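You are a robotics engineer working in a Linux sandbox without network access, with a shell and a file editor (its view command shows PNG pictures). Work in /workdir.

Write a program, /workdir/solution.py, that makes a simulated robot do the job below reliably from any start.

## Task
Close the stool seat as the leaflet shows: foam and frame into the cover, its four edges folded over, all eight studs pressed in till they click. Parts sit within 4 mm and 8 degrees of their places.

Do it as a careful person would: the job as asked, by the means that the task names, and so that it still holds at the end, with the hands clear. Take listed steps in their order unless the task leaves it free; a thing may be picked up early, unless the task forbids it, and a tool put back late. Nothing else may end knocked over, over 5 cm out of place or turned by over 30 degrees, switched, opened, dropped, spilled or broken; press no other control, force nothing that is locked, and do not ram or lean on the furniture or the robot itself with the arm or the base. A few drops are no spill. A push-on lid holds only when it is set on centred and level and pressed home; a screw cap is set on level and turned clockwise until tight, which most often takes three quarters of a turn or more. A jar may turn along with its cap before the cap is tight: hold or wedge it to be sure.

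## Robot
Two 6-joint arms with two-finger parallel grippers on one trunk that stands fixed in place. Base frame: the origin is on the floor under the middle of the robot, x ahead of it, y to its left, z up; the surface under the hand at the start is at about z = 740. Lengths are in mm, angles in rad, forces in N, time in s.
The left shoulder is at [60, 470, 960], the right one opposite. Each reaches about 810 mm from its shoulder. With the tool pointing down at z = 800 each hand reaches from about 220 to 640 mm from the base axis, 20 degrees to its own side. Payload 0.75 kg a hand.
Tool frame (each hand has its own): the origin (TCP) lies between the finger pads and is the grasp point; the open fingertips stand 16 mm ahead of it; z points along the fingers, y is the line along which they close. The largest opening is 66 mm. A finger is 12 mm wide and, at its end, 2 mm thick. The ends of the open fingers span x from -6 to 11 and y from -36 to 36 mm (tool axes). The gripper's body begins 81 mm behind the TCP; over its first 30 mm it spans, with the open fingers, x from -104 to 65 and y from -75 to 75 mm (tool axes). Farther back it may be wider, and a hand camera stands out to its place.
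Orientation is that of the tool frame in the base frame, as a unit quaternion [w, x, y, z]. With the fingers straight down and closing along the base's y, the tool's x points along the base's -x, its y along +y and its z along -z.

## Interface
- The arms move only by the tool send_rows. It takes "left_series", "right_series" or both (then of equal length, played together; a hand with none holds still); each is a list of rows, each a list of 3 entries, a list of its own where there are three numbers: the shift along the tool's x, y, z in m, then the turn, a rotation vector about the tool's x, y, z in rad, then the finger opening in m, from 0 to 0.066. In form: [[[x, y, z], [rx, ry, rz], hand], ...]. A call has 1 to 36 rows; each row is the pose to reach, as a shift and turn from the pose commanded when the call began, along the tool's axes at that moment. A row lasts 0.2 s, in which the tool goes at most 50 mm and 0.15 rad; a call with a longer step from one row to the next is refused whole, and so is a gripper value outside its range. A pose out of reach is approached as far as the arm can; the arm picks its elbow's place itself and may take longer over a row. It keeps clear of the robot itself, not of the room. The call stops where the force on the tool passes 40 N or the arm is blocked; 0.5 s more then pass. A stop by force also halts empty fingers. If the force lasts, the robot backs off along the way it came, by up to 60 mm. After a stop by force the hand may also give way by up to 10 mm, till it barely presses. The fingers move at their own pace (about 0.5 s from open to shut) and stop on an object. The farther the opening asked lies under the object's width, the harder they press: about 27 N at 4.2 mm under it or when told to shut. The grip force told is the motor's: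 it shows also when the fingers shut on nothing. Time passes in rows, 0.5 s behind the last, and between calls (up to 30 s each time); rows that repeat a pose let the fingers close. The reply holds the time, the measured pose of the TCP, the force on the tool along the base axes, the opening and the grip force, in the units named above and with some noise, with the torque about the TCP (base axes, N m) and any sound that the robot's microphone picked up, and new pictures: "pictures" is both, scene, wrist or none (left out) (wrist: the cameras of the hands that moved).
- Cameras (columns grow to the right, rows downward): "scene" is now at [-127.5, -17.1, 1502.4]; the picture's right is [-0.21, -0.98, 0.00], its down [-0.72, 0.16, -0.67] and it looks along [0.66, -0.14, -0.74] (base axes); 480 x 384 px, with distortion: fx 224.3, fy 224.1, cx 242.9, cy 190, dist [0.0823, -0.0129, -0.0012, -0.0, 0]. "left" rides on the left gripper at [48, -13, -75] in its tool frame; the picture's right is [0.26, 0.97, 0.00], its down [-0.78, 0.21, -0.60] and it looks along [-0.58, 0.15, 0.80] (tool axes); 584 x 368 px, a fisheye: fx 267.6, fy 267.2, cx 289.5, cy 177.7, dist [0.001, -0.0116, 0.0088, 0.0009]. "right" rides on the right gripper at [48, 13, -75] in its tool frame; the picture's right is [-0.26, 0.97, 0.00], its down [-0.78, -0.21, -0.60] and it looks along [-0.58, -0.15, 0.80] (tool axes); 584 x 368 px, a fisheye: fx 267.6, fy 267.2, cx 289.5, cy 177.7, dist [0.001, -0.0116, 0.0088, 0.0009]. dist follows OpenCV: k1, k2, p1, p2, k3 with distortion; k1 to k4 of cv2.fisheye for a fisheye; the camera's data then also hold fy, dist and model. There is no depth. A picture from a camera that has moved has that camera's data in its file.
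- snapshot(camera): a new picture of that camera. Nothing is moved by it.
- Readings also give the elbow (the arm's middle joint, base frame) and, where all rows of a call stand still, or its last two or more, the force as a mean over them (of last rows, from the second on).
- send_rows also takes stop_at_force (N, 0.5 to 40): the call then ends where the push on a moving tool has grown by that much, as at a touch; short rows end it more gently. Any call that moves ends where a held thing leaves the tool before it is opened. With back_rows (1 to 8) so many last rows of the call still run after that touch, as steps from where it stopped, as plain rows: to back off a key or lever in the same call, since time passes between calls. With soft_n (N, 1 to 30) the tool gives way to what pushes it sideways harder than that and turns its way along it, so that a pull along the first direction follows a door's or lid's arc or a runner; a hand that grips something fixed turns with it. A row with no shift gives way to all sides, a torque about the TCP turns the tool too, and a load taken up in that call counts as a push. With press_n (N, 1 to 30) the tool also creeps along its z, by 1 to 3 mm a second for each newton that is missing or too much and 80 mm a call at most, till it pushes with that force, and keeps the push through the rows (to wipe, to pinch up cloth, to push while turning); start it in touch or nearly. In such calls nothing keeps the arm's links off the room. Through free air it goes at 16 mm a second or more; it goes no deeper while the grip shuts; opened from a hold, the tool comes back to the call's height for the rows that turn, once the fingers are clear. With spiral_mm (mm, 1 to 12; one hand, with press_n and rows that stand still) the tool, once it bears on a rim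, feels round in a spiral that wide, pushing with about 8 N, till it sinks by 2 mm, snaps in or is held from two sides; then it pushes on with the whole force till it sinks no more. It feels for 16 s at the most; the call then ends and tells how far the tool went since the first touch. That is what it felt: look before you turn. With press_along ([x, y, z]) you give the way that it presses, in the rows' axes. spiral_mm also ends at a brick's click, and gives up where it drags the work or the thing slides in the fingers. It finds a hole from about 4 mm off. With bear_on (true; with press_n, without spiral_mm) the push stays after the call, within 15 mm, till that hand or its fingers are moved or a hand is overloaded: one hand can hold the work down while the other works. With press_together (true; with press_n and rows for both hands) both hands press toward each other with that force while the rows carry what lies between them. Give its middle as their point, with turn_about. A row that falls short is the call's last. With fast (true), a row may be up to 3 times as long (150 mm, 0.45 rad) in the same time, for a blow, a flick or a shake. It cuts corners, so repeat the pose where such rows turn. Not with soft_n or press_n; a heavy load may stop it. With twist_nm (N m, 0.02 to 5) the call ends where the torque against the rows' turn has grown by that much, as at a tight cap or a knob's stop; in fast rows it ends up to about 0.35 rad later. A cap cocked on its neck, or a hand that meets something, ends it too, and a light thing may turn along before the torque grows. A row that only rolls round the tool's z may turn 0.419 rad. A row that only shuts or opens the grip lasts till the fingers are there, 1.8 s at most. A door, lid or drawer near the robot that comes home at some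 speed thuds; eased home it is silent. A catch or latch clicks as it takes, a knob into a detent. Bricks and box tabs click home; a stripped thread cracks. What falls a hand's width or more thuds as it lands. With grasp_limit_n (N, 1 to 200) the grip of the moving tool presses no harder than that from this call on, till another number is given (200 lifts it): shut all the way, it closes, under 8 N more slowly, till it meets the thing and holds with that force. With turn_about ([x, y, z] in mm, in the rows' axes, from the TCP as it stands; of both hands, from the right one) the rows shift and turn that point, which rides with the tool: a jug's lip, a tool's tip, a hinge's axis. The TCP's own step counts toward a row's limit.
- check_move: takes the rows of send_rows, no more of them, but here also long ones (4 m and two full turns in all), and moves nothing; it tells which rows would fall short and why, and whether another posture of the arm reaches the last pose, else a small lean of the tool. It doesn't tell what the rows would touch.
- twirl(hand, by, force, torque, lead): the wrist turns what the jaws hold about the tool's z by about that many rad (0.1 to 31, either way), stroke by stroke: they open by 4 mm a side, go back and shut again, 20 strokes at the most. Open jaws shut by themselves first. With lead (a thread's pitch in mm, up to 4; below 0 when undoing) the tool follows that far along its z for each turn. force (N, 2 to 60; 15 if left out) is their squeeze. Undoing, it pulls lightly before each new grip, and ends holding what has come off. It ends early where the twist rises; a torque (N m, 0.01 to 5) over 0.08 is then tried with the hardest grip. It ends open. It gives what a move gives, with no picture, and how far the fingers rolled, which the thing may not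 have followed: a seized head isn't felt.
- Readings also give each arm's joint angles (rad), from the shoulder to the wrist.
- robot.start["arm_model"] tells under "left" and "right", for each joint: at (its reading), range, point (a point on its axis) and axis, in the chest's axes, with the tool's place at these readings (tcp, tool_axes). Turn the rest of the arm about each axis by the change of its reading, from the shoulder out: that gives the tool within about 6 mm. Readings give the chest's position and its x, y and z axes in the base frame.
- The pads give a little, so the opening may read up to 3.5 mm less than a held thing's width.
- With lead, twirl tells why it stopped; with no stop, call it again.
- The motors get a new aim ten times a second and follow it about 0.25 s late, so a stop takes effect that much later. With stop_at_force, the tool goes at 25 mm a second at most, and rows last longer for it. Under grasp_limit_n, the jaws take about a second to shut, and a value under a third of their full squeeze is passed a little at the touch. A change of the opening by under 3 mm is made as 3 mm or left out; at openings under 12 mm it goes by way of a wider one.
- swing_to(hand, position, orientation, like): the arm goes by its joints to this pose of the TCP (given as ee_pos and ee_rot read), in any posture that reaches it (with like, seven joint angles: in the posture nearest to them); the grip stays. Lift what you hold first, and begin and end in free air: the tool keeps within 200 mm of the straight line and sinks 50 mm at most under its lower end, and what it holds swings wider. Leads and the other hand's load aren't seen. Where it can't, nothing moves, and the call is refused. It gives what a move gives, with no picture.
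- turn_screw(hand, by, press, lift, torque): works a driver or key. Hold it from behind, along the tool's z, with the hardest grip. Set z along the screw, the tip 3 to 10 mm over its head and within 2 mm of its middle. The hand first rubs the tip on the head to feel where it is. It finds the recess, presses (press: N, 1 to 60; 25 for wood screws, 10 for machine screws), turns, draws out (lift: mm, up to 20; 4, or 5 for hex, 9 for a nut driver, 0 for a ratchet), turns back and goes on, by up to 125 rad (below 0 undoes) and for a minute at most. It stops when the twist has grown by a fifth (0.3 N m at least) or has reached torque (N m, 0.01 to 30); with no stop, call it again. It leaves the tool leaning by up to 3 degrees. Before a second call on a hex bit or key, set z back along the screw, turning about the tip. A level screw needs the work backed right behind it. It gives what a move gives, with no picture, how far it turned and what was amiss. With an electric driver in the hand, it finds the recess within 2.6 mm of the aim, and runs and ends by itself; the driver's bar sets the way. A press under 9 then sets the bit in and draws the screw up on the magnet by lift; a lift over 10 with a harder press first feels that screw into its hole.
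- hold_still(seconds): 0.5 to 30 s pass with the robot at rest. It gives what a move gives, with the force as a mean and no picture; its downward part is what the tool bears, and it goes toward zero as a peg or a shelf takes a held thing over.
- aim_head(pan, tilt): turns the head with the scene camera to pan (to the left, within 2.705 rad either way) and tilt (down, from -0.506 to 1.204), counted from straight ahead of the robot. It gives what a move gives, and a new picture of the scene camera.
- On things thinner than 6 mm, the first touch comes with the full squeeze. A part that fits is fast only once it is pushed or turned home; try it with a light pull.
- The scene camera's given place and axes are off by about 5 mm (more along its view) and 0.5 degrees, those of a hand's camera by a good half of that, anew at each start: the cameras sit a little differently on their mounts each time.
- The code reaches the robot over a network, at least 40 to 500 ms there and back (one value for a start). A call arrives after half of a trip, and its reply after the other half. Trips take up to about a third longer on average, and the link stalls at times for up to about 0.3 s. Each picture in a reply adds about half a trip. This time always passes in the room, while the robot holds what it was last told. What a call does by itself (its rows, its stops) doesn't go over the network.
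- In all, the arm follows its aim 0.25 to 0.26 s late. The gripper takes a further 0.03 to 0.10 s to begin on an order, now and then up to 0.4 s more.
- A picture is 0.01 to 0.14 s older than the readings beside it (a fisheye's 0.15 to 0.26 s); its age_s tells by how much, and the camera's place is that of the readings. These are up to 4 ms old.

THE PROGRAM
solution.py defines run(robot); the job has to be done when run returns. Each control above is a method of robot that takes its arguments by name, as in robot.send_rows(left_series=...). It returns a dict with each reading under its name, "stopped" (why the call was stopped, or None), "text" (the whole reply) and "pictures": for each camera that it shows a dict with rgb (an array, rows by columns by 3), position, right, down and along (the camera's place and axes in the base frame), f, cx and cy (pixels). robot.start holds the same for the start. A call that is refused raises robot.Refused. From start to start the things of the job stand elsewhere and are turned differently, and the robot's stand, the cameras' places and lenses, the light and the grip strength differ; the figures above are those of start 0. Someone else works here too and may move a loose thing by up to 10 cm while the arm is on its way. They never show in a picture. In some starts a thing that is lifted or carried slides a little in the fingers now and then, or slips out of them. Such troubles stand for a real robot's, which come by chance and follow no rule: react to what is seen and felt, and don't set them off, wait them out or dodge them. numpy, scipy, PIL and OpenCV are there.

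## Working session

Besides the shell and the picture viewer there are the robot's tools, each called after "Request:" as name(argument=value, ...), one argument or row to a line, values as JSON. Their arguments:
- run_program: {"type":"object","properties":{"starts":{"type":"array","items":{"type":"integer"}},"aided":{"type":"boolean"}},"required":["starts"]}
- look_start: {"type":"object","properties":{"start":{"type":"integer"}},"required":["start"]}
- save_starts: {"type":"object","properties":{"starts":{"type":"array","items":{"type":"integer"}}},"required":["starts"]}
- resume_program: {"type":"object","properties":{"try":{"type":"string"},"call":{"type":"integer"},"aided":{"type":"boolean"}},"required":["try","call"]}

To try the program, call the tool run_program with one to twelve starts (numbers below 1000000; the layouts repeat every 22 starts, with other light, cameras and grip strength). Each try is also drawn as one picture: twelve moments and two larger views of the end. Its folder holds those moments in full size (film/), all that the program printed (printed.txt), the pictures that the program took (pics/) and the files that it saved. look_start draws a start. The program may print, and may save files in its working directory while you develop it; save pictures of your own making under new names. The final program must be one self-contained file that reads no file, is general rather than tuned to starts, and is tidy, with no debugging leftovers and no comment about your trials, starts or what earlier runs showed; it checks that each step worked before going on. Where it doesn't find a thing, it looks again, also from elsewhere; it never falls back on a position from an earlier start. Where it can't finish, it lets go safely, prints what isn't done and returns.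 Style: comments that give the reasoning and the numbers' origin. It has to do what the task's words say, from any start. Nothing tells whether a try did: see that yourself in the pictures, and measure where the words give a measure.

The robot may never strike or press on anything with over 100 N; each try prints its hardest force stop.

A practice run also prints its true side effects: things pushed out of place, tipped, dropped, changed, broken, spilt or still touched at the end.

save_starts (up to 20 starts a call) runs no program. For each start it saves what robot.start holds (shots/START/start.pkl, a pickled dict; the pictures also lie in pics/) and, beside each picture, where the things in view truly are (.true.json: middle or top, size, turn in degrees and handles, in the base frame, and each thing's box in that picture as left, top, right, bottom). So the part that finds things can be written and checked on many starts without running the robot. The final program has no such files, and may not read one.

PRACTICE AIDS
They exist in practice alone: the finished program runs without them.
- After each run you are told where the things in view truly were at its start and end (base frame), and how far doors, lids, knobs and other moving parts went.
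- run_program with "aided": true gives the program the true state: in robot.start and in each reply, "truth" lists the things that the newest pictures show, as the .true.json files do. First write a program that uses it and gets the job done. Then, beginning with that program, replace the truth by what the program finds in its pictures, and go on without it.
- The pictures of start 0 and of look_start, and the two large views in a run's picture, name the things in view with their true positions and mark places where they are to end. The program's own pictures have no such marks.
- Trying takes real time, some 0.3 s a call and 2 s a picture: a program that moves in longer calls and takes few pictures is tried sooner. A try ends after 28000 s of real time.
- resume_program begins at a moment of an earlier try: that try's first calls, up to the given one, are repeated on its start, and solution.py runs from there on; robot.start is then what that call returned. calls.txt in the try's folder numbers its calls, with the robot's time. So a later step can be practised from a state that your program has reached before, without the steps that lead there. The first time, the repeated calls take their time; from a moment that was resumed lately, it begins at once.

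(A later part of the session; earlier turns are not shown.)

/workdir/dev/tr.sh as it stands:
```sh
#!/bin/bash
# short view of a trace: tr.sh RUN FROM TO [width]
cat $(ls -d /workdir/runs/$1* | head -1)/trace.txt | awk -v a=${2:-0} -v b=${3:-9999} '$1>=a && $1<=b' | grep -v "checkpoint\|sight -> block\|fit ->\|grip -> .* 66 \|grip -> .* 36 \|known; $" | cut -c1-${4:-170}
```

Request:
run_program(
  starts=[1,2,4,5,6,7,9,10,11,15,17,19],
  aided=true,
)

```text
start 1: the program ran to its end; ended at 1733 s after 729 calls; force stops 0; side effects: none; picture: runs/057_start1/film.png
truly, at the start (base frame, mm): sewn seat cover middle [418.0, -10.0, 764.0], turned -86.0 degrees; cored foam cushion middle [391.0, 292.0, 760.0], turned -1.0 degrees; webbed stool frame middle [410.0, -327.0, 750.0], turned -2.0 degrees; seat stud middle [640.0, 139.0, 754.0], turned 67.0 degrees; seat stud middle [564.0, 260.0, 754.0], turned -17.0 degrees; seat stud middle [698.0, -532.0, 754.0], turned -106.0 degrees; seat stud middle [580.0, -196.0, 754.0], turned -95.0 degrees; seat stud middle [713.0, -410.0, 754.0], turned 43.0 degrees; left cover edge middle [408.0, 151.0, 790.0], turned to 132.0 degrees (shut 0.0, open 140.0); front cover edge middle [273.0, -19.0, 790.0], turned to 132.0 degrees (shut 0.0, open 140.0); right cover edge middle [428.0, -170.0, 790.0], turned to 132.0 degrees (shut 0.0, open 140.0); back cover edge middle [564.0, -1.0, 790.0], turned to 132.0 degrees (shut 0.0, open 140.0); stud block middle [596.0, -360.0, 752.0], turned -90.0 degrees; stud block middle [596.0, 300.0, 752.0], turned -90.0 degrees
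truly, at the end (base frame, mm): sewn seat cover middle [363.0, 5.0, 764.0], turned -90.0 degrees; cored foam cushion middle [364.0, 5.0, 764.0], turned -90.0 degrees; webbed stool frame middle [362.0, 6.0, 794.0], turned -90.0 degrees; seat stud middle [793.0, 456.0, 750.0], turned 108.0 degrees; seat stud middle [463.0, 77.0, 807.0], turned 86.0 degrees; seat stud middle [259.0, 76.0, 807.0], turned -50.0 degrees; seat stud middle [303.0, 123.0, 807.0], turned -45.0 degrees; seat stud middle [464.0, -63.0, 807.0], turned -62.0 degrees; seat stud middle [304.0, -111.0, 807.0], turned -61.0 degrees; seat stud middle [420.0, -111.0, 807.0], turned 156.0 degrees; left cover edge middle [362.0, 133.0, 803.0], turned to -0.0 degrees (shut 0.0, open 140.0); stud block middle [596.0, -360.0, 752.0], turned -90.0 degrees; right cover edge middle [363.0, -123.0, 803.0], turned to -0.0 degrees (shut 0.0, open 140.0); stud block middle [596.0, 300.0, 752.0], turned -90.0 degrees; notched rail middle [468.0, 785.0, 764.0], turned -90.0 degrees
truly, parts that move: left cover edge turns from 0 (shut) to 140 (open) degrees: 132 at the start, -0 to 132.6 on the way, -0 at the end; front cover edge turns from 0 (shut) to 140 (open) degrees: 132 at the start, -0 to 132.3 on the way, 0.2 at the end; right cover edge turns from 0 (shut) to 140 (open) degrees: 132 at the start, -0 to 132.7 on the way, -0 at the end; back cover edge turns from 0 (shut) to 140 (open) degrees: 132 at the start, -0 to 132.5 on the way, -0 at the end
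setting a stud: a stud is not where it was
setting a stud: a stud is harder to get at than it seemed
setting a stud: a stud is not where it was
setting a stud: no loose stud is to be seen
setting a stud: no loose stud is to be seen
setting a stud: no loose stud is to be seen
setting a stud: no loose stud is to be seen
setting a stud: no loose stud is to be seen
setting a stud: no grip takes a stud
setting a stud: no grip takes a stud
setting a stud: no grip takes a stud
setting a stud: no grip takes a stud
setting a stud: no grip takes a stud
setting a stud: no grip takes a stud
setting a stud: no grip takes a stud
NOT DONE setting a stud
snaps 0 clicked set()
calls 729 pics 209 real 1245 s cpu 121

start 2: the program ran to its end; ended at 1512 s after 766 calls; force stops 0; side effects: none; picture: runs/057_start2/film.png
truly, at the start (base frame, mm): sewn seat cover middle [402.0, -26.0, 764.0], turned -97.0 degrees; cored foam cushion middle [342.0, 335.0, 760.0], turned 4.0 degrees; webbed stool frame middle [351.0, -339.0, 750.0], turned -8.0 degrees; seat stud middle [585.0, 94.0, 754.0], turned 151.0 degrees; seat stud middle [533.0, 174.0, 754.0], turned 135.0 degrees; seat stud middle [641.0, 206.0, 754.0], turned 112.0 degrees; seat stud middle [609.0, -174.0, 754.0], turned 101.0 degrees; seat stud middle [739.0, -346.0, 754.0], turned -21.0 degrees; seat stud middle [597.0, -220.0, 754.0], turned 54.0 degrees; seat stud middle [485.0, -509.0, 754.0], turned -170.0 degrees; front cover edge middle [257.0, -8.0, 790.0], turned to 132.0 degrees (shut 0.0, open 140.0); left cover edge middle [421.0, 134.0, 790.0], turned to 132.0 degrees (shut 0.0, open 140.0); right cover edge middle [382.0, -185.0, 790.0], turned to 132.0 degrees (shut 0.0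, open 140.0); back cover edge middle [546.0, -43.0, 790.0], turned to 132.0 degrees (shut 0.0, open 140.0); stud block middle [546.0, 300.0, 752.0], turned -90.0 degrees; stud block middle [546.0, -360.0, 752.0], turned -90.0 degrees
truly, at the end (base frame, mm): sewn seat cover middle [362.0, -1.0, 764.0], turned -90.0 degrees; cored foam cushion middle [363.0, -1.0, 764.0], turned -89.0 degrees; webbed stool frame middle [364.0, -1.0, 794.0], turned -90.0 degrees; seat stud middle [465.0, 70.0, 806.0], turned -151.0 degrees; seat stud middle [261.0, 69.0, 806.0], turned 179.0 degrees; seat stud middle [421.0, 117.0, 806.0], turned -148.0 degrees; seat stud middle [306.0, -118.0, 806.0], turned 145.0 degrees; seat stud middle [262.0, -71.0, 806.0], turned -16.0 degrees; seat stud middle [466.0, -70.0, 806.0], turned 59.0 degrees; seat stud middle [422.0, -117.0, 806.0], turned -95.0 degrees; stud block middle [546.0, -360.0, 752.0], turned -90.0 degrees; stud block middle [546.0, 300.0, 752.0], turned -90.0 degrees; left cover edge middle [362.0, 127.0, 803.0], turned to -0.0 degrees (shut 0.0, open 140.0); right cover edge middle [363.0, -129.0, 803.0], turned to -0.0 degrees (shut 0.0, open 140.0); notched rail middle [418.0, 785.0, 764.0], turned -90.0 degrees
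truly, parts that move: front cover edge turns from 0 (shut) to 140 (open) degrees: 132 at the start, -0 to 132.4 on the way, -0 at the end; left cover edge turns from 0 (shut) to 140 (open) degrees: 132 at the start, -0 to 132.6 on the way, -0 at the end; right cover edge turns from 0 (shut) to 140 (open) degrees: 132 at the start, -0 to 132.7 on the way, -0 at the end; back cover edge turns from 0 (shut) to 140 (open) degrees: 132 at the start, -0 to 132.6 on the way, -0 at the end
putting the foam in: the foam has not gone right into the cover
putting the foam in: the foam has not gone right into the cover
putting the foam in: the foam has not gone right into the cover
snaps 8 clicked {0, 1, 3, 4, 5, 6, 7}
calls 766 pics 141 real 1288 s cpu 73

start 4: the program ran to its end; ended at 1539 s after 722 calls; force stops 0; side effects: none; picture: runs/057_start4/film.png
truly, at the start (base frame, mm): sewn seat cover middle [393.0, -56.0, 764.0], turned -82.0 degrees; cored foam cushion middle [357.0, 266.0, 760.0], turned -6.0 degrees; webbed stool frame middle [344.0, -467.0, 750.0], turned 174.0 degrees; seat stud middle [710.0, 252.0, 754.0], turned 4.0 degrees; seat stud middle [672.0, 202.0, 754.0], turned -21.0 degrees; seat stud middle [745.0, 297.0, 754.0], turned -15.0 degrees; seat stud middle [472.0, -290.0, 754.0], turned -70.0 degrees; seat stud middle [616.0, -396.0, 754.0], turned 83.0 degrees; seat stud middle [580.0, -234.0, 754.0], turned 90.0 degrees; notched rail middle [418.0, 785.0, 764.0], turned -90.0 degrees; right cover edge middle [414.0, -215.0, 790.0], turned to 132.0 degrees (shut 0.0, open 140.0); long cleat middle [353.0, 872.0, 746.0], turned -90.0 degrees; front cover edge middle [248.0, -76.0, 790.0], turned to 132.0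 degrees (shut 0.0, open 140.0); back cover edge middle [537.0, -37.0, 790.0], turned to 132.0 degrees (shut 0.0, open 140.0); stud block middle [546.0, -360.0, 752.0], turned -90.0 degrees; left cover edge middle [371.0, 103.0, 790.0], turned to 132.0 degrees (shut 0.0, open 140.0)
truly, at the end (base frame, mm): sewn seat cover middle [364.0, 5.0, 764.0], turned -89.0 degrees; cored foam cushion middle [364.0, 3.0, 764.0], turned -89.0 degrees; webbed stool frame middle [363.0, 5.0, 794.0], turned -89.0 degrees; seat stud middle [464.0, 77.0, 806.0], turned 1.0 degrees; seat stud middle [260.0, 73.0, 806.0], turned -126.0 degrees; seat stud middle [419.0, 123.0, 806.0], turned 51.0 degrees; seat stud middle [303.0, 121.0, 806.0], turned -77.0 degrees; seat stud middle [423.0, -111.0, 806.0], turned -154.0 degrees; seat stud middle [307.0, -113.0, 806.0], turned 33.0 degrees; seat stud middle [466.0, -63.0, 806.0], turned 64.0 degrees; seat stud middle [262.0, -67.0, 806.0], turned 88.0 degrees; stud block middle [546.0, -360.0, 752.0], turned -90.0 degrees; stud block middle [546.0, 300.0, 752.0], turned -90.0 degrees; left cover edge middle [362.0, 133.0, 803.0], turned to -0.0 degrees (shut 0.0, open 140.0); right cover edge middle [367.0, -123.0, 803.0], turned to -0.0 degrees (shut 0.0, open 140.0); notched rail middle [418.0, 785.0, 764.0], turned -90.0 degrees
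truly, parts that move: right cover edge turns from 0 (shut) to 140 (open) degrees: 132 at the start, -0 to 132.8 on the way, -0 at the end; front cover edge turns from 0 (shut) to 140 (open) degrees: 132 at the start, -0 to 132.4 on the way, -0 at the end; back cover edge turns from 0 (shut) to 140 (open) degrees: 132 at the start, -0 to 132.6 on the way, -0 at the end; left cover edge turns from 0 (shut) to 140 (open) degrees: 132 at the start, -0 to 132.8 on the way, -0 at the end
setting a stud: a stud is harder to get at than it seemed
snaps 8 clicked {0, 1, 2, 3, 4, 5, 6, 7}
calls 722 pics 134 real 1237 s cpu 65

start 5: the program ran to its end; ended at 486 s after 209 calls; force stops 0; side effects: none; picture: runs/057_start5/film.png
truly, at the start (base frame, mm): sewn seat cover middle [395.0, -44.0, 764.0], turned -87.0 degrees; cored foam cushion middle [358.0, 252.0, 760.0], turned 1.0 degrees; webbed stool frame middle [350.0, -344.0, 750.0], turned -5.0 degrees; seat stud middle [546.0, 142.0, 754.0], turned -169.0 degrees; seat stud middle [419.0, 413.0, 754.0], turned -101.0 degrees; seat stud middle [616.0, 126.0, 754.0], turned 36.0 degrees; seat stud middle [505.0, 193.0, 754.0], turned 175.0 degrees; seat stud middle [612.0, -363.0, 754.0], turned 164.0 degrees; seat stud middle [603.0, -203.0, 754.0], turned -97.0 degrees; seat stud middle [691.0, -310.0, 754.0], turned -27.0 degrees; left cover edge middle [387.0, 117.0, 790.0], turned to 132.0 degrees (shut 0.0, open 140.0); right cover edge middle [402.0, -204.0, 790.0], turned to 132.0 degrees (shut 0.0, open 140.0); front cover edge middle [249.0, -50.0, 790.0], turned to 132.0 degrees (shut 0.0, open 140.0); stud block middle [546.0, -360.0, 752.0], turned -90.0 degrees; back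 cover edge middle [540.0, -37.0, 790.0], turned to 132.0 degrees (shut 0.0, open 140.0); stud block middle [564.0, 286.0, 752.0], turned -85.0 degrees
truly, at the end (base frame, mm): sewn seat cover middle [403.0, -43.0, 764.0], turned -89.0 degrees; cored foam cushion middle [403.0, -43.0, 764.0], turned -90.0 degrees; webbed stool frame middle [375.0, -199.0, 813.0], turned -45.0 degrees; seat stud middle [546.0, 142.0, 754.0], turned -169.0 degrees; seat stud middle [419.0, 413.0, 754.0], turned -101.0 degrees; seat stud middle [616.0, 126.0, 754.0], turned 36.0 degrees; seat stud middle [505.0, 193.0, 754.0], turned 175.0 degrees; seat stud middle [562.0, -558.0, 754.0], turned 129.0 degrees; seat stud middle [612.0, -363.0, 754.0], turned 164.0 degrees; seat stud middle [691.0, -310.0, 754.0], turned -27.0 degrees; right cover edge middle [405.0, -203.0, 787.0], turned to 140.0 degrees (shut 0.0, open 140.0); stud block middle [546.0, -360.0, 752.0], turned -90.0 degrees; stud block middle [564.0, 286.0, 752.0], turned -85.0 degrees; left cover edge middle [401.0, 118.0, 790.0], turned to 132.4 degrees (shut 0.0, open 140.0); notched rail middle [418.0, 785.0, 764.0], turned -90.0 degrees
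truly, parts that move: left cover edge turns from 0 (shut) to 140 (open) degrees: 132 at the start, 132 to 132.4 on the way, 132.4 at the end; right cover edge turns from 0 (shut) to 140 (open) degrees: 132 at the start, 132 to 140 on the way, 140 at the end; front cover edge turns from 0 (shut) to 140 (open) degrees: 132 at the start, 132 to 140 on the way, 140 at the end; back cover edge turns from 0 (shut) to 140 (open) degrees: 132 at the start, 132 to 132.5 on the way, 132.5 at the end
putting the frame in: the frame has slipped out of the fingers
putting the frame in: the frame is not where it was
putting the frame in: the frame is not where it was
putting the frame in: the frame is not to be seen
putting the frame in: the frame is not where it was
putting the frame in: the frame is not where it was
NOT DONE putting the frame in
snaps 0 clicked set()
calls 209 pics 88 real 438 s cpu 48

start 6: the program ran to its end; ended at 385 s after 161 calls; force stops 0; side effects: none; picture: runs/057_start6/film.png
truly, at the start (base frame, mm): sewn seat cover middle [378.0, -67.0, 764.0], turned -91.0 degrees; cored foam cushion middle [352.0, 225.0, 760.0], turned 5.0 degrees; webbed stool frame middle [326.0, -389.0, 750.0], turned -3.0 degrees; seat stud middle [555.0, 129.0, 754.0], turned 94.0 degrees; seat stud middle [728.0, 268.0, 754.0], turned 87.0 degrees; seat stud middle [605.0, 276.0, 754.0], turned -161.0 degrees; seat stud middle [571.0, -146.0, 754.0], turned 77.0 degrees; seat stud middle [604.0, -395.0, 754.0], turned -162.0 degrees; seat stud middle [580.0, -302.0, 754.0], turned 74.0 degrees; seat stud middle [625.0, -399.0, 754.0], turned 81.0 degrees; left cover edge middle [381.0, 94.0, 790.0], turned to 132.0 degrees (shut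 0.0, open 140.0); front cover edge middle [232.0, -64.0, 790.0], turned to 132.0 degrees (shut 0.0, open 140.0); back cover edge middle [523.0, -69.0, 790.0], turned to 132.0 degrees (shut 0.0, open 140.0); right cover edge middle [375.0, -227.0, 790.0], turned to 132.0 degrees (shut 0.0, open 140.0); stud block middle [545.0, -429.0, 752.0], turned -78.0 degrees; stud block middle [546.0, 250.0, 752.0], turned -90.0 degrees
truly, at the end (base frame, mm): sewn seat cover middle [399.0, -1.0, 764.0], turned -91.0 degrees; cored foam cushion middle [400.0, -2.0, 764.0], turned -92.0 degrees; webbed stool frame middle [399.0, 0.0, 794.0], turned -91.0 degrees; seat stud middle [555.0, 129.0, 754.0], turned 94.0 degrees; seat stud middle [728.0, 268.0, 754.0], turned 87.0 degrees; seat stud middle [605.0, 276.0, 754.0], turned -161.0 degrees; seat stud middle [604.0, -395.0, 754.0], turned -162.0 degrees; seat stud middle [580.0, -302.0, 754.0], turned 74.0 degrees; seat stud middle [625.0, -399.0, 754.0], turned 81.0 degrees; stud block middle [545.0, -429.0, 752.0], turned -78.0 degrees; right cover edge middle [396.0, -161.0, 790.0], turned to 132.4 degrees (shut 0.0, open 140.0); left cover edge middle [403.0, 160.0, 790.0], turned to 132.4 degrees (shut 0.0, open 140.0); stud block middle [546.0, 250.0, 752.0], turned -90.0 degrees; notched rail middle [418.0, 735.0, 764.0], turned -90.0 degrees
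truly, parts that move: left cover edge turns from 0 (shut) to 140 (open) degrees: 132 at the start, 132 to 132.4 on the way, 132.4 at the end; front cover edge turns from 0 (shut) to 140 (open) degrees: 132 at the start, 132 to 132.4 on the way, 132.4 at the end; back cover edge turns from 0 (shut) to 140 (open) degrees: 132 at the start, 132 to 132.4 on the way, 132.4 at the end; right cover edge turns from 0 (shut) to 140 (open) degrees: 132 at the start, 132 to 132.4 on the way, 132.4 at the end
folding an edge: an edge is out of reach
folding an edge: an edge is out of reach
folding an edge: an edge is out of reach
folding an edge: an edge is out of reach
NOT DONE folding an edge
snaps 0 clicked set()
calls 161 pics 51 real 352 s cpu 35

start 7: the program ran to its end; ended at 1950 s after 946 calls; force stops 0; side effects: none; picture: runs/057_start7/film.png
truly, at the start (base frame, mm): sewn seat cover middle [376.0, 13.0, 764.0], turned -95.0 degrees; cored foam cushion middle [339.0, 360.0, 760.0], turned 172.0 degrees; webbed stool frame middle [332.0, -383.0, 750.0], turned 2.0 degrees; seat stud middle [598.0, 219.0, 754.0], turned -80.0 degrees; seat stud middle [614.0, 283.0, 754.0], turned -157.0 degrees; seat stud middle [643.0, -380.0, 754.0], turned -162.0 degrees; seat stud middle [594.0, -175.0, 754.0], turned 155.0 degrees; seat stud middle [424.0, -225.0, 754.0], turned -23.0 degrees; seat stud middle [617.0, -333.0, 754.0], turned 146.0 degrees; left cover edge middle [388.0, 173.0, 790.0], turned to 132.0 degrees (shut 0.0, open 140.0); right cover edge middle [363.0, -146.0, 790.0], turned to 132.0 degrees (shut 0.0, open 140.0); front cover edge middle [230.0, 25.0, 790.0], turned to 132.0 degrees (shut 0.0, open 140.0); back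 cover edge middle [521.0, 2.0, 790.0], turned to 132.0 degrees (shut 0.0, open 140.0); stud block middle [556.0, -370.0, 752.0], turned -87.0 degrees; stud block middle [546.0, 300.0, 752.0], turned -90.0 degrees
truly, at the end (base frame, mm): sewn seat cover middle [371.0, -3.0, 764.0], turned -91.0 degrees; cored foam cushion middle [372.0, -2.0, 764.0], turned 89.0 degrees; webbed stool frame middle [370.0, -4.0, 794.0], turned 89.0 degrees; seat stud middle [471.0, -76.0, 806.0], turned 135.0 degrees; seat stud middle [473.0, 64.0, 806.0], turned -162.0 degrees; seat stud middle [430.0, 112.0, 806.0], turned -102.0 degrees; seat stud middle [269.0, 68.0, 806.0], turned 30.0 degrees; seat stud middle [310.0, -120.0, 806.0], turned 152.0 degrees; seat stud middle [267.0, -72.0, 806.0], turned 107.0 degrees; seat stud middle [426.0, -122.0, 806.0], turned -37.0 degrees; seat stud middle [314.0, 114.0, 806.0], turned -104.0 degrees; stud block middle [556.0, -370.0, 752.0], turned -87.0 degrees; stud block middle [546.0, 300.0, 752.0], turned -90.0 degrees; right cover edge middle [368.0, -131.0, 803.0], turned to -0.0 degrees (shut 0.0, open 140.0); left cover edge middle [373.0, 125.0, 803.0], turned to -0.0 degrees (shut 0.0, open 140.0); notched rail middle [418.0, 785.0, 764.0], turned -90.0 degrees
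truly, parts that move: left cover edge turns from 0 (shut) to 140 (open) degrees: 132 at the start, -0 to 132.6 on the way, -0 at the end; right cover edge turns from 0 (shut) to 140 (open) degrees: 132 at the start, -0 to 132.7 on the way, -0 at the end; front cover edge turns from 0 (shut) to 140 (open) degrees: 132 at the start, -0 to 132.3 on the way, -0 at the end; back cover edge turns from 0 (shut) to 140 (open) degrees: 132 at the start, -0 to 132.5 on the way, -0 at the end
setting a stud: a stud is not where it was
setting a stud: the stud does not show in the fingers
snaps 8 clicked {0, 1, 2, 3, 4, 5, 6, 7}
calls 946 pics 163 real 1610 s cpu 82

start 9: the program ran to its end; ended at 1493 s after 678 calls; force stops 0; side effects: none; picture: runs/057_start9/film.png
truly, at the start (base frame, mm): sewn seat cover middle [395.0, -94.0, 764.0], turned -93.0 degrees; cored foam cushion middle [376.0, 300.0, 760.0], turned 1.0 degrees; webbed stool frame middle [410.0, -427.0, 750.0], turned 1.0 degrees; seat stud middle [601.0, 9.0, 754.0], turned -119.0 degrees; seat stud middle [572.0, 327.0, 762.0], turned 86.0 degrees; seat stud middle [725.0, 311.0, 754.0], turned -6.0 degrees; seat stud middle [654.0, 384.0, 754.0], turned 97.0 degrees; seat stud middle [637.0, -47.0, 754.0], turned -14.0 degrees; seat stud middle [658.0, -346.0, 754.0], turned -41.0 degrees; seat stud middle [584.0, -280.0, 754.0], turned 27.0 degrees; left cover edge middle [402.0, 66.0, 790.0], turned to 132.0 degrees (shut 0.0, open 140.0); right cover edge middle [388.0, -254.0, 790.0], turned to 132.0 degrees (shut 0.0, open 140.0); front cover edge middle [250.0, -87.0, 790.0], turned to 132.0 degrees (shut 0.0, open 140.0); back cover edge middle [540.0, -100.0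, 790.0], turned to 132.0 degrees (shut 0.0, open 140.0); stud block middle [596.0, 250.0, 752.0], turned -90.0 degrees; stud block middle [596.0, -410.0, 752.0], turned -90.0 degrees
truly, at the end (base frame, mm): sewn seat cover middle [367.0, 5.0, 764.0], turned -89.0 degrees; cored foam cushion middle [369.0, 4.0, 764.0], turned -89.0 degrees; webbed stool frame middle [368.0, 6.0, 794.0], turned 91.0 degrees; seat stud middle [469.0, 77.0, 806.0], turned -66.0 degrees; seat stud middle [424.0, 124.0, 806.0], turned 37.0 degrees; seat stud middle [308.0, 122.0, 806.0], turned 31.0 degrees; seat stud middle [265.0, 75.0, 806.0], turned 22.0 degrees; seat stud middle [471.0, -63.0, 806.0], turned 29.0 degrees; seat stud middle [311.0, -112.0, 806.0], turned -16.0 degrees; seat stud middle [267.0, -65.0, 806.0], turned 171.0 degrees; seat stud middle [427.0, -110.0, 806.0], turned 42.0 degrees; stud block middle [596.0, -410.0, 752.0], turned -90.0 degrees; left cover edge middle [365.0, 133.0, 803.0], turned to -0.0 degrees (shut 0.0, open 140.0); right cover edge middle [368.0, -123.0, 803.0], turned to -0.0 degrees (shut 0.0, open 140.0); notched rail middle [468.0, 735.0, 764.0], turned -90.0 degrees; stud block middle [596.0, 250.0, 752.0], turned -90.0 degrees
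truly, parts that move: left cover edge turns from 0 (shut) to 140 (open) degrees: 132 at the start, -0 to 132.7 on the way, -0 at the end; right cover edge turns from 0 (shut) to 140 (open) degrees: 132 at the start, -0 to 132.8 on the way, -0 at the end; front cover edge turns from 0 (shut) to 140 (open) degrees: 132 at the start, -0 to 132.4 on the way, -0 at the end; back cover edge turns from 0 (shut) to 140 (open) degrees: 132 at the start, -0 to 132.5 on the way, -0 at the end
setting a stud: a stud is not where it was
snaps 8 clicked {0, 1, 2, 3, 4, 5, 6, 7}
calls 678 pics 127 real 1244 s cpu 68

start 10: the program ran to its end; ended at 1456 s after 634 calls; force stops 0; side effects: none; picture: runs/057_start10/film.png
truly, at the start (base frame, mm): sewn seat cover middle [376.0, -21.0, 764.0], turned -87.0 degrees; cored foam cushion middle [338.0, 346.0, 760.0], turned -5.0 degrees; webbed stool frame middle [338.0, -387.0, 750.0], turned -4.0 degrees; seat stud middle [651.0, 337.0, 754.0], turned -11.0 degrees; seat stud middle [493.0, 167.0, 754.0], turned 109.0 degrees; seat stud middle [637.0, 295.0, 754.0], turned 166.0 degrees; seat stud middle [658.0, -322.0, 754.0], turned -25.0 degrees; seat stud middle [579.0, -133.0, 754.0], turned 109.0 degrees; seat stud middle [611.0, -210.0, 754.0], turned 163.0 degrees; left cover edge middle [367.0, 139.0, 790.0], turned to 132.0 degrees (shut 0.0, open 140.0); right cover edge middle [385.0, -182.0, 790.0], turned to 132.0 degrees (shut 0.0, open 140.0); back cover edge middle [521.0, -13.0, 790.0], turned to 132.0 degrees (shut 0.0, open 140.0); front cover edge middle [231.0, -30.0, 790.0], turned to 132.0 degrees (shut 0.0, open 140.0); stud block middle [546.0, 300.0, 752.0], turned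 -90.0 degrees; stud block middle [546.0, -360.0, 752.0], turned -90.0 degrees; leaflet middle [747.0, 10.0, 873.0], turned -91.0 degrees
truly, at the end (base frame, mm): sewn seat cover middle [363.0, 3.0, 764.0], turned -90.0 degrees; cored foam cushion middle [364.0, 2.0, 764.0], turned -90.0 degrees; webbed stool frame middle [364.0, 3.0, 794.0], turned 90.0 degrees; seat stud middle [262.0, 74.0, 806.0], turned -48.0 degrees; seat stud middle [466.0, 73.0, 806.0], turned 88.0 degrees; seat stud middle [422.0, 120.0, 806.0], turned -168.0 degrees; seat stud middle [306.0, 120.0, 806.0], turned 131.0 degrees; seat stud middle [261.0, -66.0, 806.0], turned -89.0 degrees; seat stud middle [305.0, -114.0, 806.0], turned 39.0 degrees; seat stud middle [421.0, -114.0, 806.0], turned 131.0 degrees; seat stud middle [465.0, -67.0, 806.0], turned 120.0 degrees; stud block middle [546.0, -360.0, 752.0], turned -90.0 degrees; stud block middle [546.0, 300.0, 752.0], turned -90.0 degrees; left cover edge middle [363.0, 131.0, 803.0], turned to -0.0 degrees (shut 0.0, open 140.0); right cover edge middle [362.0, -125.0, 803.0], turned to -0.0 degrees (shut 0.0, open 140.0); notched rail middle [418.0, 785.0, 764.0], turned -90.0 degrees
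truly, parts that move: left cover edge turns from 0 (shut) to 140 (open) degrees: 132 at the start, -0 to 132.6 on the way, -0 at the end; right cover edge turns from 0 (shut) to 140 (open) degrees: 132 at the start, -0 to 132.7 on the way, -0 at the end; back cover edge turns from 0 (shut) to 140 (open) degrees: 132 at the start, -0 to 132.5 on the way, -0 at the end; front cover edge turns from 0 (shut) to 140 (open) degrees: 132 at the start, -0 to 132.3 on the way, -0 at the end
snaps 8 clicked {0, 1, 2, 3, 4, 5, 6, 7}
calls 634 pics 123 real 1173 s cpu 64

start 11: the program ran to its end; ended at 1030 s after 549 calls; force stops 0; side effects: none; picture: runs/057_start11/film.png
truly, at the start (base frame, mm): sewn seat cover middle [378.0, -65.0, 764.0], turned -92.0 degrees; cored foam cushion middle [403.0, 260.0, 760.0], turned 8.0 degrees; webbed stool frame middle [403.0, -382.0, 750.0], turned -2.0 degrees; seat stud middle [738.0, 324.0, 754.0], turned -102.0 degrees; seat stud middle [675.0, -368.0, 754.0], turned 46.0 degrees; seat stud middle [695.0, -549.0, 754.0], turned -50.0 degrees; seat stud middle [749.0, -329.0, 754.0], turned -42.0 degrees; seat stud middle [637.0, -559.0, 754.0], turned -135.0 degrees; right cover edge middle [372.0, -225.0, 790.0], turned to 132.0 degrees (shut 0.0, open 140.0); notched rail middle [468.0, 735.0, 764.0], turned -90.0 degrees; long cleat middle [403.0, 822.0, 746.0], turned -90.0 degrees; stud block middle [596.0, -410.0, 752.0], turned -90.0 degrees; back cover edge middle [523.0, -70.0, 790.0], turned to 132.0 degrees (shut 0.0, open 140.0); front cover edge middle [232.0, -59.0, 790.0], turned to 132.0 degrees (shut 0.0, open 140.0); leaflet middle [691.0, -75.0, 873.0], turned -92.0 degrees
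truly, at the end (base frame, mm): sewn seat cover middle [370.0, -7.0, 764.0], turned -91.0 degrees; cored foam cushion middle [372.0, -9.0, 764.0], turned -91.0 degrees; webbed stool frame middle [369.0, -6.0, 794.0], turned 89.0 degrees; seat stud middle [312.0, 111.0, 807.0], turned -89.0 degrees; seat stud middle [268.0, 65.0, 807.0], turned -163.0 degrees; seat stud middle [472.0, 63.0, 807.0], turned -166.0 degrees; seat stud middle [310.0, -122.0, 807.0], turned 93.0 degrees; seat stud middle [470.0, -77.0, 807.0], turned 12.0 degrees; seat stud middle [423.0, -43.0, 796.0], turned 0.0 degrees; right cover edge middle [369.0, -134.0, 803.0], turned to -0.0 degrees (shut 0.0, open 140.0); left cover edge middle [372.0, 122.0, 804.0], turned to 1.9 degrees (shut 0.0, open 140.0); stud block middle [596.0, -410.0, 752.0], turned -90.0 degrees; notched rail middle [468.0, 735.0, 764.0], turned -90.0 degrees; stud block middle [596.0, 250.0, 752.0], turned -90.0 degrees
truly, parts that move: right cover edge turns from 0 (shut) to 140 (open) degrees: 132 at the start, -0 to 132.7 on the way, -0 at the end; back cover edge turns from 0 (shut) to 140 (open) degrees: 132 at the start, -0 to 132.5 on the way, -0 at the end; front cover edge turns from 0 (shut) to 140 (open) degrees: 132 at the start, -0 to 132.4 on the way, -0 at the end; left cover edge turns from 0 (shut) to 140 (open) degrees: 132 at the start, -0 to 132.7 on the way, 1.9 at the end
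putting the frame in: the frame is not where it was
setting a stud: a stud is not in its hole
setting a stud: no grip takes a stud
setting a stud: no grip takes a stud
setting a stud: no grip takes a stud
setting a stud: no grip takes a stud
setting a stud: no grip takes a stud
setting a stud: no grip takes a stud
setting a stud: no grip takes a stud
setting a stud: no grip takes a stud
setting a stud: no grip takes a stud
setting a stud: no grip takes a stud
setting a stud: no grip takes a stud
setting a stud: no grip takes a stud
setting a stud: no grip takes a stud
NOT DONE setting a stud
snaps 0 clicked set()
calls 549 pics 121 real 873 s cpu 65

start 15: the program ran to its end; ended at 459 s after 191 calls; force stops 0; side effects: none; picture: runs/057_start15/film.png
truly, at the start (base frame, mm): sewn seat cover middle [376.0, -30.0, 764.0], turned -94.0 degrees; cored foam cushion middle [357.0, 315.0, 760.0], turned 89.0 degrees; webbed stool frame middle [341.0, -367.0, 750.0], turned 6.0 degrees; seat stud middle [593.0, 389.0, 754.0], turned 105.0 degrees; seat stud middle [671.0, 228.0, 754.0], turned 83.0 degrees; seat stud middle [726.0, 245.0, 754.0], turned -38.0 degrees; seat stud middle [519.0, 317.0, 762.0], turned 18.0 degrees; seat stud middle [592.0, -22.0, 754.0], turned 3.0 degrees; seat stud middle [699.0, -440.0, 754.0], turned 5.0 degrees; seat stud middle [599.0, -124.0, 754.0], turned 7.0 degrees; right cover edge middle [364.0, -190.0, 790.0], turned to 132.0 degrees (shut 0.0, open 140.0); front cover edge middle [230.0, -19.0, 790.0], turned to 132.0 degrees (shut 0.0, open 140.0); left cover edge middle [387.0, 130.0, 790.0], turned to 132.0 degrees (shut 0.0, open 140.0); stud block middle [546.0, -360.0, 752.0], turned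 -90.0 degrees; back cover edge middle [521.0, -40.0, 790.0], turned to 132.0 degrees (shut 0.0, open 140.0); leaflet middle [748.0, -98.0, 873.0], turned -85.0 degrees
truly, at the end (base frame, mm): sewn seat cover middle [377.0, -10.0, 764.0], turned -93.0 degrees; cored foam cushion middle [378.0, -10.0, 764.0], turned -93.0 degrees; webbed stool frame middle [377.0, -10.0, 794.0], turned 87.0 degrees; seat stud middle [671.0, 228.0, 754.0], turned 83.0 degrees; seat stud middle [726.0, 245.0, 754.0], turned -38.0 degrees; seat stud middle [519.0, 317.0, 762.0], turned 18.0 degrees; seat stud middle [592.0, -22.0, 754.0], turned 3.0 degrees; seat stud middle [699.0, -440.0, 754.0], turned 5.0 degrees; seat stud middle [599.0, -124.0, 754.0], turned 7.0 degrees; stud block middle [546.0, -360.0, 752.0], turned -90.0 degrees; right cover edge middle [369.0, -170.0, 790.0], turned to 132.3 degrees (shut 0.0, open 140.0); stud block middle [543.0, 311.0, 752.0], turned -89.0 degrees; left cover edge middle [385.0, 150.0, 790.0], turned to 132.3 degrees (shut 0.0, open 140.0); notched rail middle [418.0, 785.0, 764.0], turned -90.0 degrees
truly, parts that move: right cover edge turns from 0 (shut) to 140 (open) degrees: 132 at the start, 132 to 132.3 on the way, 132.3 at the end; front cover edge turns from 0 (shut) to 140 (open) degrees: 132 at the start, 132 to 132.3 on the way, 132.3 at the end; left cover edge turns from 0 (shut) to 140 (open) degrees: 132 at the start, 132 to 132.3 on the way, 132.3 at the end; back cover edge turns from 0 (shut) to 140 (open) degrees: 132 at the start, 132 to 132.3 on the way, 132.3 at the end
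putting the foam in: the foam has not gone right into the cover
folding an edge: an edge is out of reach
folding an edge: an edge is out of reach
folding an edge: an edge is out of reach
folding an edge: an edge is out of reach
NOT DONE folding an edge
snaps 0 clicked set()
calls 191 pics 55 real 417 s cpu 36

start 17: the program ran to its end; ended at 1528 s after 746 calls; force stops 0; side effects: none; picture: runs/057_start17/film.png
truly, at the start (base frame, mm): sewn seat cover middle [393.0, -86.0, 764.0], turned -93.0 degrees; cored foam cushion middle [376.0, 311.0, 760.0], turned -1.0 degrees; webbed stool frame middle [399.0, -381.0, 750.0], turned -4.0 degrees; seat stud middle [596.0, -39.0, 754.0], turned 89.0 degrees; seat stud middle [532.0, 281.0, 754.0], turned 28.0 degrees; seat stud middle [594.0, -541.0, 754.0], turned 13.0 degrees; seat stud middle [749.0, -305.0, 754.0], turned 87.0 degrees; seat stud middle [681.0, -281.0, 754.0], turned 63.0 degrees; seat stud middle [579.0, -253.0, 754.0], turned -41.0 degrees; notched rail middle [468.0, 735.0, 764.0], turned -90.0 degrees; right cover edge middle [384.0, -247.0, 790.0], turned to 132.0 degrees (shut 0.0, open 140.0); long cleat middle [403.0, 822.0, 746.0], turned -90.0 degrees; front cover edge middle [248.0, -79.0, 790.0], turned to 132.0 degrees (shut 0.0, open 140.0); back cover edge middle [538.0, -94.0, 790.0], turned to 132.0 degrees (shut 0.0, open 140.0); stud block middle [596.0, -410.0, 752.0], turned -90.0 degrees
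truly, at the end (base frame, mm): sewn seat cover middle [375.0, 6.0, 764.0], turned -91.0 degrees; cored foam cushion middle [376.0, 6.0, 764.0], turned -91.0 degrees; webbed stool frame middle [375.0, 6.0, 794.0], turned 89.0 degrees; seat stud middle [319.0, 124.0, 806.0], turned -131.0 degrees; seat stud middle [274.0, 78.0, 806.0], turned 56.0 degrees; seat stud middle [478.0, 74.0, 806.0], turned -109.0 degrees; seat stud middle [435.0, 122.0, 806.0], turned 27.0 degrees; seat stud middle [476.0, -66.0, 806.0], turned 122.0 degrees; seat stud middle [272.0, -62.0, 806.0], turned 62.0 degrees; seat stud middle [315.0, -110.0, 806.0], turned 37.0 degrees; seat stud middle [431.0, -112.0, 806.0], turned -6.0 degrees; stud block middle [596.0, -410.0, 752.0], turned -90.0 degrees; right cover edge middle [373.0, -122.0, 803.0], turned to -0.0 degrees (shut 0.0, open 140.0); left cover edge middle [378.0, 134.0, 803.0], turned to -0.0 degrees (shut 0.0, open 140.0); notched rail middle [468.0, 735.0, 764.0], turned -90.0 degrees; stud block middle [595.0, 240.0, 752.0], turned -96.0 degrees
truly, parts that move: right cover edge turns from 0 (shut) to 140 (open) degrees: 132 at the start, -0 to 132.7 on the way, -0 at the end; front cover edge turns from 0 (shut) to 140 (open) degrees: 132 at the start, -0 to 132.3 on the way, -0 at the end; back cover edge turns from 0 (shut) to 140 (open) degrees: 132 at the start, -0.1 to 132.5 on the way, -0 at the end; left cover edge turns from 0 (shut) to 140 (open) degrees: 132 at the start, -0 to 132.6 on the way, -0 at the end
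putting the frame in: the frame has slipped out of the fingers
setting a stud: a stud is harder to get at than it seemed
snaps 8 clicked {0, 1, 2, 3, 4, 5, 6, 7}
calls 746 pics 147 real 1246 s cpu 78

start 19: the program ran to its end; ended at 1872 s after 768 calls; force stops 0; side effects: none; picture: runs/057_start19/film.png
truly, at the start (base frame, mm): sewn seat cover middle [394.0, -64.0, 764.0], turned -92.0 degrees; cored foam cushion middle [386.0, 315.0, 760.0], turned 6.0 degrees; webbed stool frame middle [381.0, -400.0, 750.0], turned -1.0 degrees; seat stud middle [719.0, 290.0, 754.0], turned 99.0 degrees; seat stud middle [594.0, 190.0, 754.0], turned -132.0 degrees; seat stud middle [595.0, 210.0, 754.0], turned -169.0 degrees; seat stud middle [778.0, -376.0, 754.0], turned -76.0 degrees; seat stud middle [594.0, -143.0, 754.0], turned -81.0 degrees; seat stud middle [695.0, -337.0, 754.0], turned 34.0 degrees; seat stud middle [572.0, -187.0, 754.0], turned -25.0 degrees; right cover edge middle [387.0, -224.0, 790.0], turned to 132.0 degrees (shut 0.0, open 140.0); front cover edge middle [249.0, -58.0, 790.0], turned to 132.0 degrees (shut 0.0, open 140.0); left cover edge middle [401.0, 96.0, 790.0], turned to 132.0 degrees (shut 0.0, open 140.0); back cover edge middle [540.0, -70.0, 790.0], turned to 132.0 degrees (shut 0.0, open 140.0); stud block middle [596.0, -360.0, 752.0], turned -90.0 degrees
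truly, at the end (base frame, mm): sewn seat cover middle [367.0, 0.0, 764.0], turned -89.0 degrees; cored foam cushion middle [366.0, 0.0, 764.0], turned -89.0 degrees; webbed stool frame middle [367.0, 1.0, 794.0], turned 91.0 degrees; seat stud middle [468.0, 73.0, 806.0], turned 96.0 degrees; seat stud middle [423.0, 119.0, 806.0], turned -45.0 degrees; seat stud middle [264.0, 69.0, 806.0], turned 48.0 degrees; seat stud middle [307.0, 117.0, 806.0], turned -2.0 degrees; seat stud middle [267.0, -71.0, 806.0], turned 66.0 degrees; seat stud middle [471.0, -67.0, 806.0], turned -84.0 degrees; seat stud middle [312.0, -117.0, 806.0], turned 130.0 degrees; seat stud middle [428.0, -115.0, 806.0], turned -21.0 degrees; stud block middle [587.0, 348.0, 752.0], turned -86.0 degrees; left cover edge middle [364.0, 128.0, 803.0], turned to -0.0 degrees (shut 0.0, open 140.0); right cover edge middle [369.0, -128.0, 803.0], turned to -0.0 degrees (shut 0.0, open 140.0); stud block middle [596.0, -360.0, 752.0], turned -90.0 degrees; notched rail middle [468.0, 785.0, 764.0], turned -90.0 degrees
truly, parts that move: right cover edge turns from 0 (shut) to 140 (open) degrees: 132 at the start, -0 to 132.8 on the way, -0 at the end; front cover edge turns from 0 (shut) to 140 (open) degrees: 132 at the start, -0 to 132.4 on the way, -0 at the end; left cover edge turns from 0 (shut) to 140 (open) degrees: 132 at the start, -0 to 132.7 on the way, -0 at the end; back cover edge turns from 0 (shut) to 140 (open) degrees: 132 at the start, -0 to 132.6 on the way, -0 at the end
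setting a stud: a stud is not where it was
setting a stud: a stud is harder to get at than it seemed
pressing a stud: the cover is not where it was
snaps 8 clicked {0, 1, 2, 3, 4, 5, 6, 7}
calls 768 pics 145 real 1477 s cpu 75
```

```bash
cd /workdir/dev; ./tr.sh 057_start6 140 165 150 | head -24; echo; ./tr.sh 057_start15 60 195 190 | head -70
```

```text
 140     sight -> cover n103/374 s0.80 (388.4 -18.2 739.9 y89.0 t0.5)T(399 -21 764 y-91 t0)
 148     locate -> cover(390.0 0.6 740.5 y89.0 t0.0)T(399 -1 764 y-91 t0)
 148 TROUBLE in fold an edge is out of reach
 148 recover
 151   locate -> cover(390.1 0.6 740.5 y89.0 t0.0)T(399 -1 764 y-91 t0)
 151 fold 1
 151   draw_cover [403.   0. 740.]
 151 TROUBLE in fold an edge is out of reach
 151 recover
 154   locate -> cover(390.0 0.6 740.5 y89.0 t0.0)T(399 -1 764 y-91 t0)
 154 fold 1
 154   draw_cover [403.   0. 740.]
 154 TROUBLE in fold an edge is out of reach
 154 recover
 157   locate -> cover(390.1 0.6 740.5 y89.0 t0.0)T(399 -1 764 y-91 t0)
 157 fold 1
 157   draw_cover [403.   0. 740.]
 157 TROUBLE in fold an edge is out of reach

  63     note_studs -> 6 known; (600 -125 761 t0 p6) (553 -87 762 t3 p0)
  63 put_in foam
  63   take_part foam
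  64     locate -> foam(361.0 312.0 739.9 y88.9 t0.0)T(357 315 760 y89 t0) cover(375.3 -31.8 740.0 y85.5 t0.0)T(376 -30 764 y-94 t0)
  64     draw_cover [403.   0. 740.]
  68       sight -> cover n58/274 s0.91 (377.6 -31.1 737.3 y85.4 t0.6)T(376 -30 764 y-94 t0)
  77       locate -> cover(377.2 -12.5 740.0 y86.9 t0.0)T(377 -10 764 y-93 t0)
  78     grip -> left 48 48.0 at [329.06 439.22 996.75] F[ 8.2 -0.6  0.9]
  81     sight -> foam n117/234 s1.00 (360.3 311.9 740.6 y89.0 t0.2)T(357 315 760 y89 t0)
  84     sight -> foam n87/234 s1.00 (360.3 311.9 740.7 y89.0 t0.2)T(357 315 760 y89 t0)
  92     grip -> left 0 25.2 at [356.37 311.17 761.85] F[ 3.4  0.5 10.1]
  96   watch right foam
  98     sight -> cover n125/170 s0.99 (378.0 -11.8 739.4 y86.9 t0.1)T(377 -10 764 y-93 t0)
  98   see_load -> n67/73 s0.92 (372.7 -9.2 838.9 y-92.7 t1.7)T(373 -6 857 y-93 t1) rel(2.5 5.4 99.4 y-179.6 t1.7) F[ 0.7 -3.2  3.7]
 102     sight -> cover n158/207 s0.98 (378.6 -11.7 739.4 y86.8 t0.2)T(377 -10 764 y-93 t0)
 102   see_load -> n62/72 s0.86 (379.2 -11.7 820.5 y-93.0 t0.2)T(379 -9 839 y-93 t1) rel(-0.2 -0.9 81.1 y-179.8 t0.2) F[ 2.6 -6.7 -4.8]
 110     sight -> cover n163/208 s1.00 (378.6 -11.7 739.4 y86.8 t0.2)T(377 -10 764 y-93 t0)
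 110   see_load -> n60/71 s0.85 (378.9 -12.0 796.4 y-93.2 t0.4)T(379 -9 814 y-93 t1) rel(-0.4 -0.5 57.0 y-180.0 t0.2) F[ 2.9 -6.8  0.5]
 112     sight -> cover n181/233 s0.96 (378.1 -12.0 738.8 y86.8 t0.2)T(377 -10 764 y-93 t0)
 112   see_load -> n61/68 s0.90 (378.3 -13.9 746.1 y-93.7 t0.7)T(379 -10 764 y-93 t0) rel(-1.9 -0.3 7.3 y179.5 t0.6) F[ 1.2 -1.   6.5]
 112 TROUBLE in put_in the foam has not gone right into the cover
 112 recover
 118   locate -> cover(377.2 -12.2 740.0 y86.9 t0.0)T(377 -10 764 y-93 t0) frame(340.0 -367.2 740.0 y5.7 t0.0)T(341 -367 750 y6 t0)
 118 put_in foam
 119   watch right foam
 121     sight -> cover n116/174 s0.99 (377.8 -11.2 739.4 y86.9 t0.1)T(377 -10 764 y-93 t0)
 121   see_load -> n66/71 s0.93 (376.1 -10.4 838.0 y-93.3 t0.6)T(376 -9 858 y-93 t1) rel(1.0 1.8 98.6 y179.9 t0.5) F[-7.4 15.3 -1. ]
 126     sight -> cover n133/193 s0.99 (378.3 -11.3 739.6 y86.8 t0.2)T(377 -10 764 y-93 t0)
 126   see_load -> n63/69 s0.91 (376.6 -11.2 819.2 y-93.1 t0.3)T(377 -9 838 y-93 t0) rel(0.1 1.8 79.6 y-180.0 t0.2) F[ 3.2 -5.8 -3.4]
 136     sight -> cover n148/208 s0.99 (378.3 -11.1 739.8 y86.9 t0.2)T(377 -10 764 y-93 t0)
 136   see_load -> n55/68 s0.81 (379.6 -10.6 797.9 y-93.1 t0.1)T(380 -8 816 y-93 t0) rel(0.7 -1.1 58.0 y-179.9 t0.1) F[ 3.2 -8.1 -4.8]
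 138     sight -> cover n169/225 s1.00 (378.4 -11.5 739.1 y86.8 t0.1)T(377 -10 764 y-93 t0)
 138   see_load -> n56/64 s0.88 (378.1 -13.1 745.9 y-93.0 t0.6)T(378 -10 764 y-93 t0) rel(-1.6 0.2 6.8 y-179.8 t0.6) F[-3.7  6.3  8.1]
 140   grip -> left 48 48.3 at [384.56 -13.59 766.22] F[ 4.2 -5.7 -0.5]
 142 put_in frame
 142   take_part frame
 143     locate -> frame(340.0 -367.2 740.0 y5.7 t0.0)T(341 -367 750 y6 t0) cover(377.4 -12.7 740.0 y86.9 t0.0)T(378 -10 764 y-93 t0)
 145     sight -> frame n163/334 s1.00 (339.4 -368.4 739.9 y5.6 t0.4)T(341 -367 750 y6 t0)
 151     sight -> frame n131/334 s0.98 (339.2 -368.2 739.8 y5.5 t0.5)T(341 -367 750 y6 t0)
 154     grip -> right 0 49.2 at [ 328.53 -274.28  746.24] F[-4.6 -3.3  3.2]
 157   watch left frame
 160     sight -> cover n74/173 s1.00 (377.7 -12.3 739.5 y86.7 t0.2)T(378 -10 764 y-93 t0)
 160   see_load -> n248/278 s0.97 (374.5 -16.7 834.6 y87.3 t1.6)T(375 -14 844 y88 t1) rel(-4.4 3.2 95.1 y0.6 t1.6) F[ 1.1  2.4 -1.6]
 169     sight -> cover n109/205 s0.97 (378.2 -11.8 740.0 y86.9 t0.2)T(378 -10 764 y-93 t0)
 169   see_load -> n237/276 s0.90 (379.2 -11.5 822.2 y86.5 t0.7)T(379 -9 831 y87 t1) rel(0.6 -1.0 82.2 y-0.4 t0.5) F[ -4.7 -10.8  -3.6]
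 172     sight -> cover n139/222 s1.00 (378.2 -11.9 739.8 y86.7 t0.3)T(378 -10 764 y-93 t0)
 172   see_load -> n253/275 s0.95 (378.1 -12.0 797.2 y87.1 t0.2)T(378 -10 806 y88 t0) rel(-0.0 0.4 57.4 y0.4 t0.5) F[ -6.9 -13.8  -5.1]
 174     sight -> cover n145/228 s1.00 (378.3 -12.3 739.8 y86.7 t0.3)T(378 -10 764 y-93 t0)
 174   see_load -> n253/275 s0.94 (379.1 -11.8 784.6 y86.6 t0.2)T(378 -9 794 y87 t0) rel(0.6 -0.6 44.9 y-0.1 t0.4) F[1.  2.6 2.5]
 176   grip -> right 60 60.3 at [285.79  -7.52 789.59] F[-0.7 -3.1  0.9]
 178 fold 1
 178   draw_cover [403.   0. 740.]
 178 TROUBLE in fold an edge is out of reach
 178 recover
 181   locate -> cover(376.8 -12.2 740.2 y86.8 t0.0)T(377 -10 764 y-93 t0)
 181 fold 1
 181   draw_cover [403.   0. 740.]
 181 TROUBLE in fold an edge is out of reach
 181 recover
 184   locate -> cover(376.7 -12.2 740.2 y86.8 t0.0)T(377 -10 764 y-93 t0)
 184 fold 1
 184   draw_cover [403.   0. 740.]
 184 TROUBLE in fold an edge is out of reach
 184 recover
 187   locate -> cover(376.8 -12.2 740.2 y86.8 t0.0)T(377 -10 764 y-93 t0)
 187 fold 1
 187   draw_cover [403.   0. 740.]
 187 TROUBLE in fold an edge is out of reach
```

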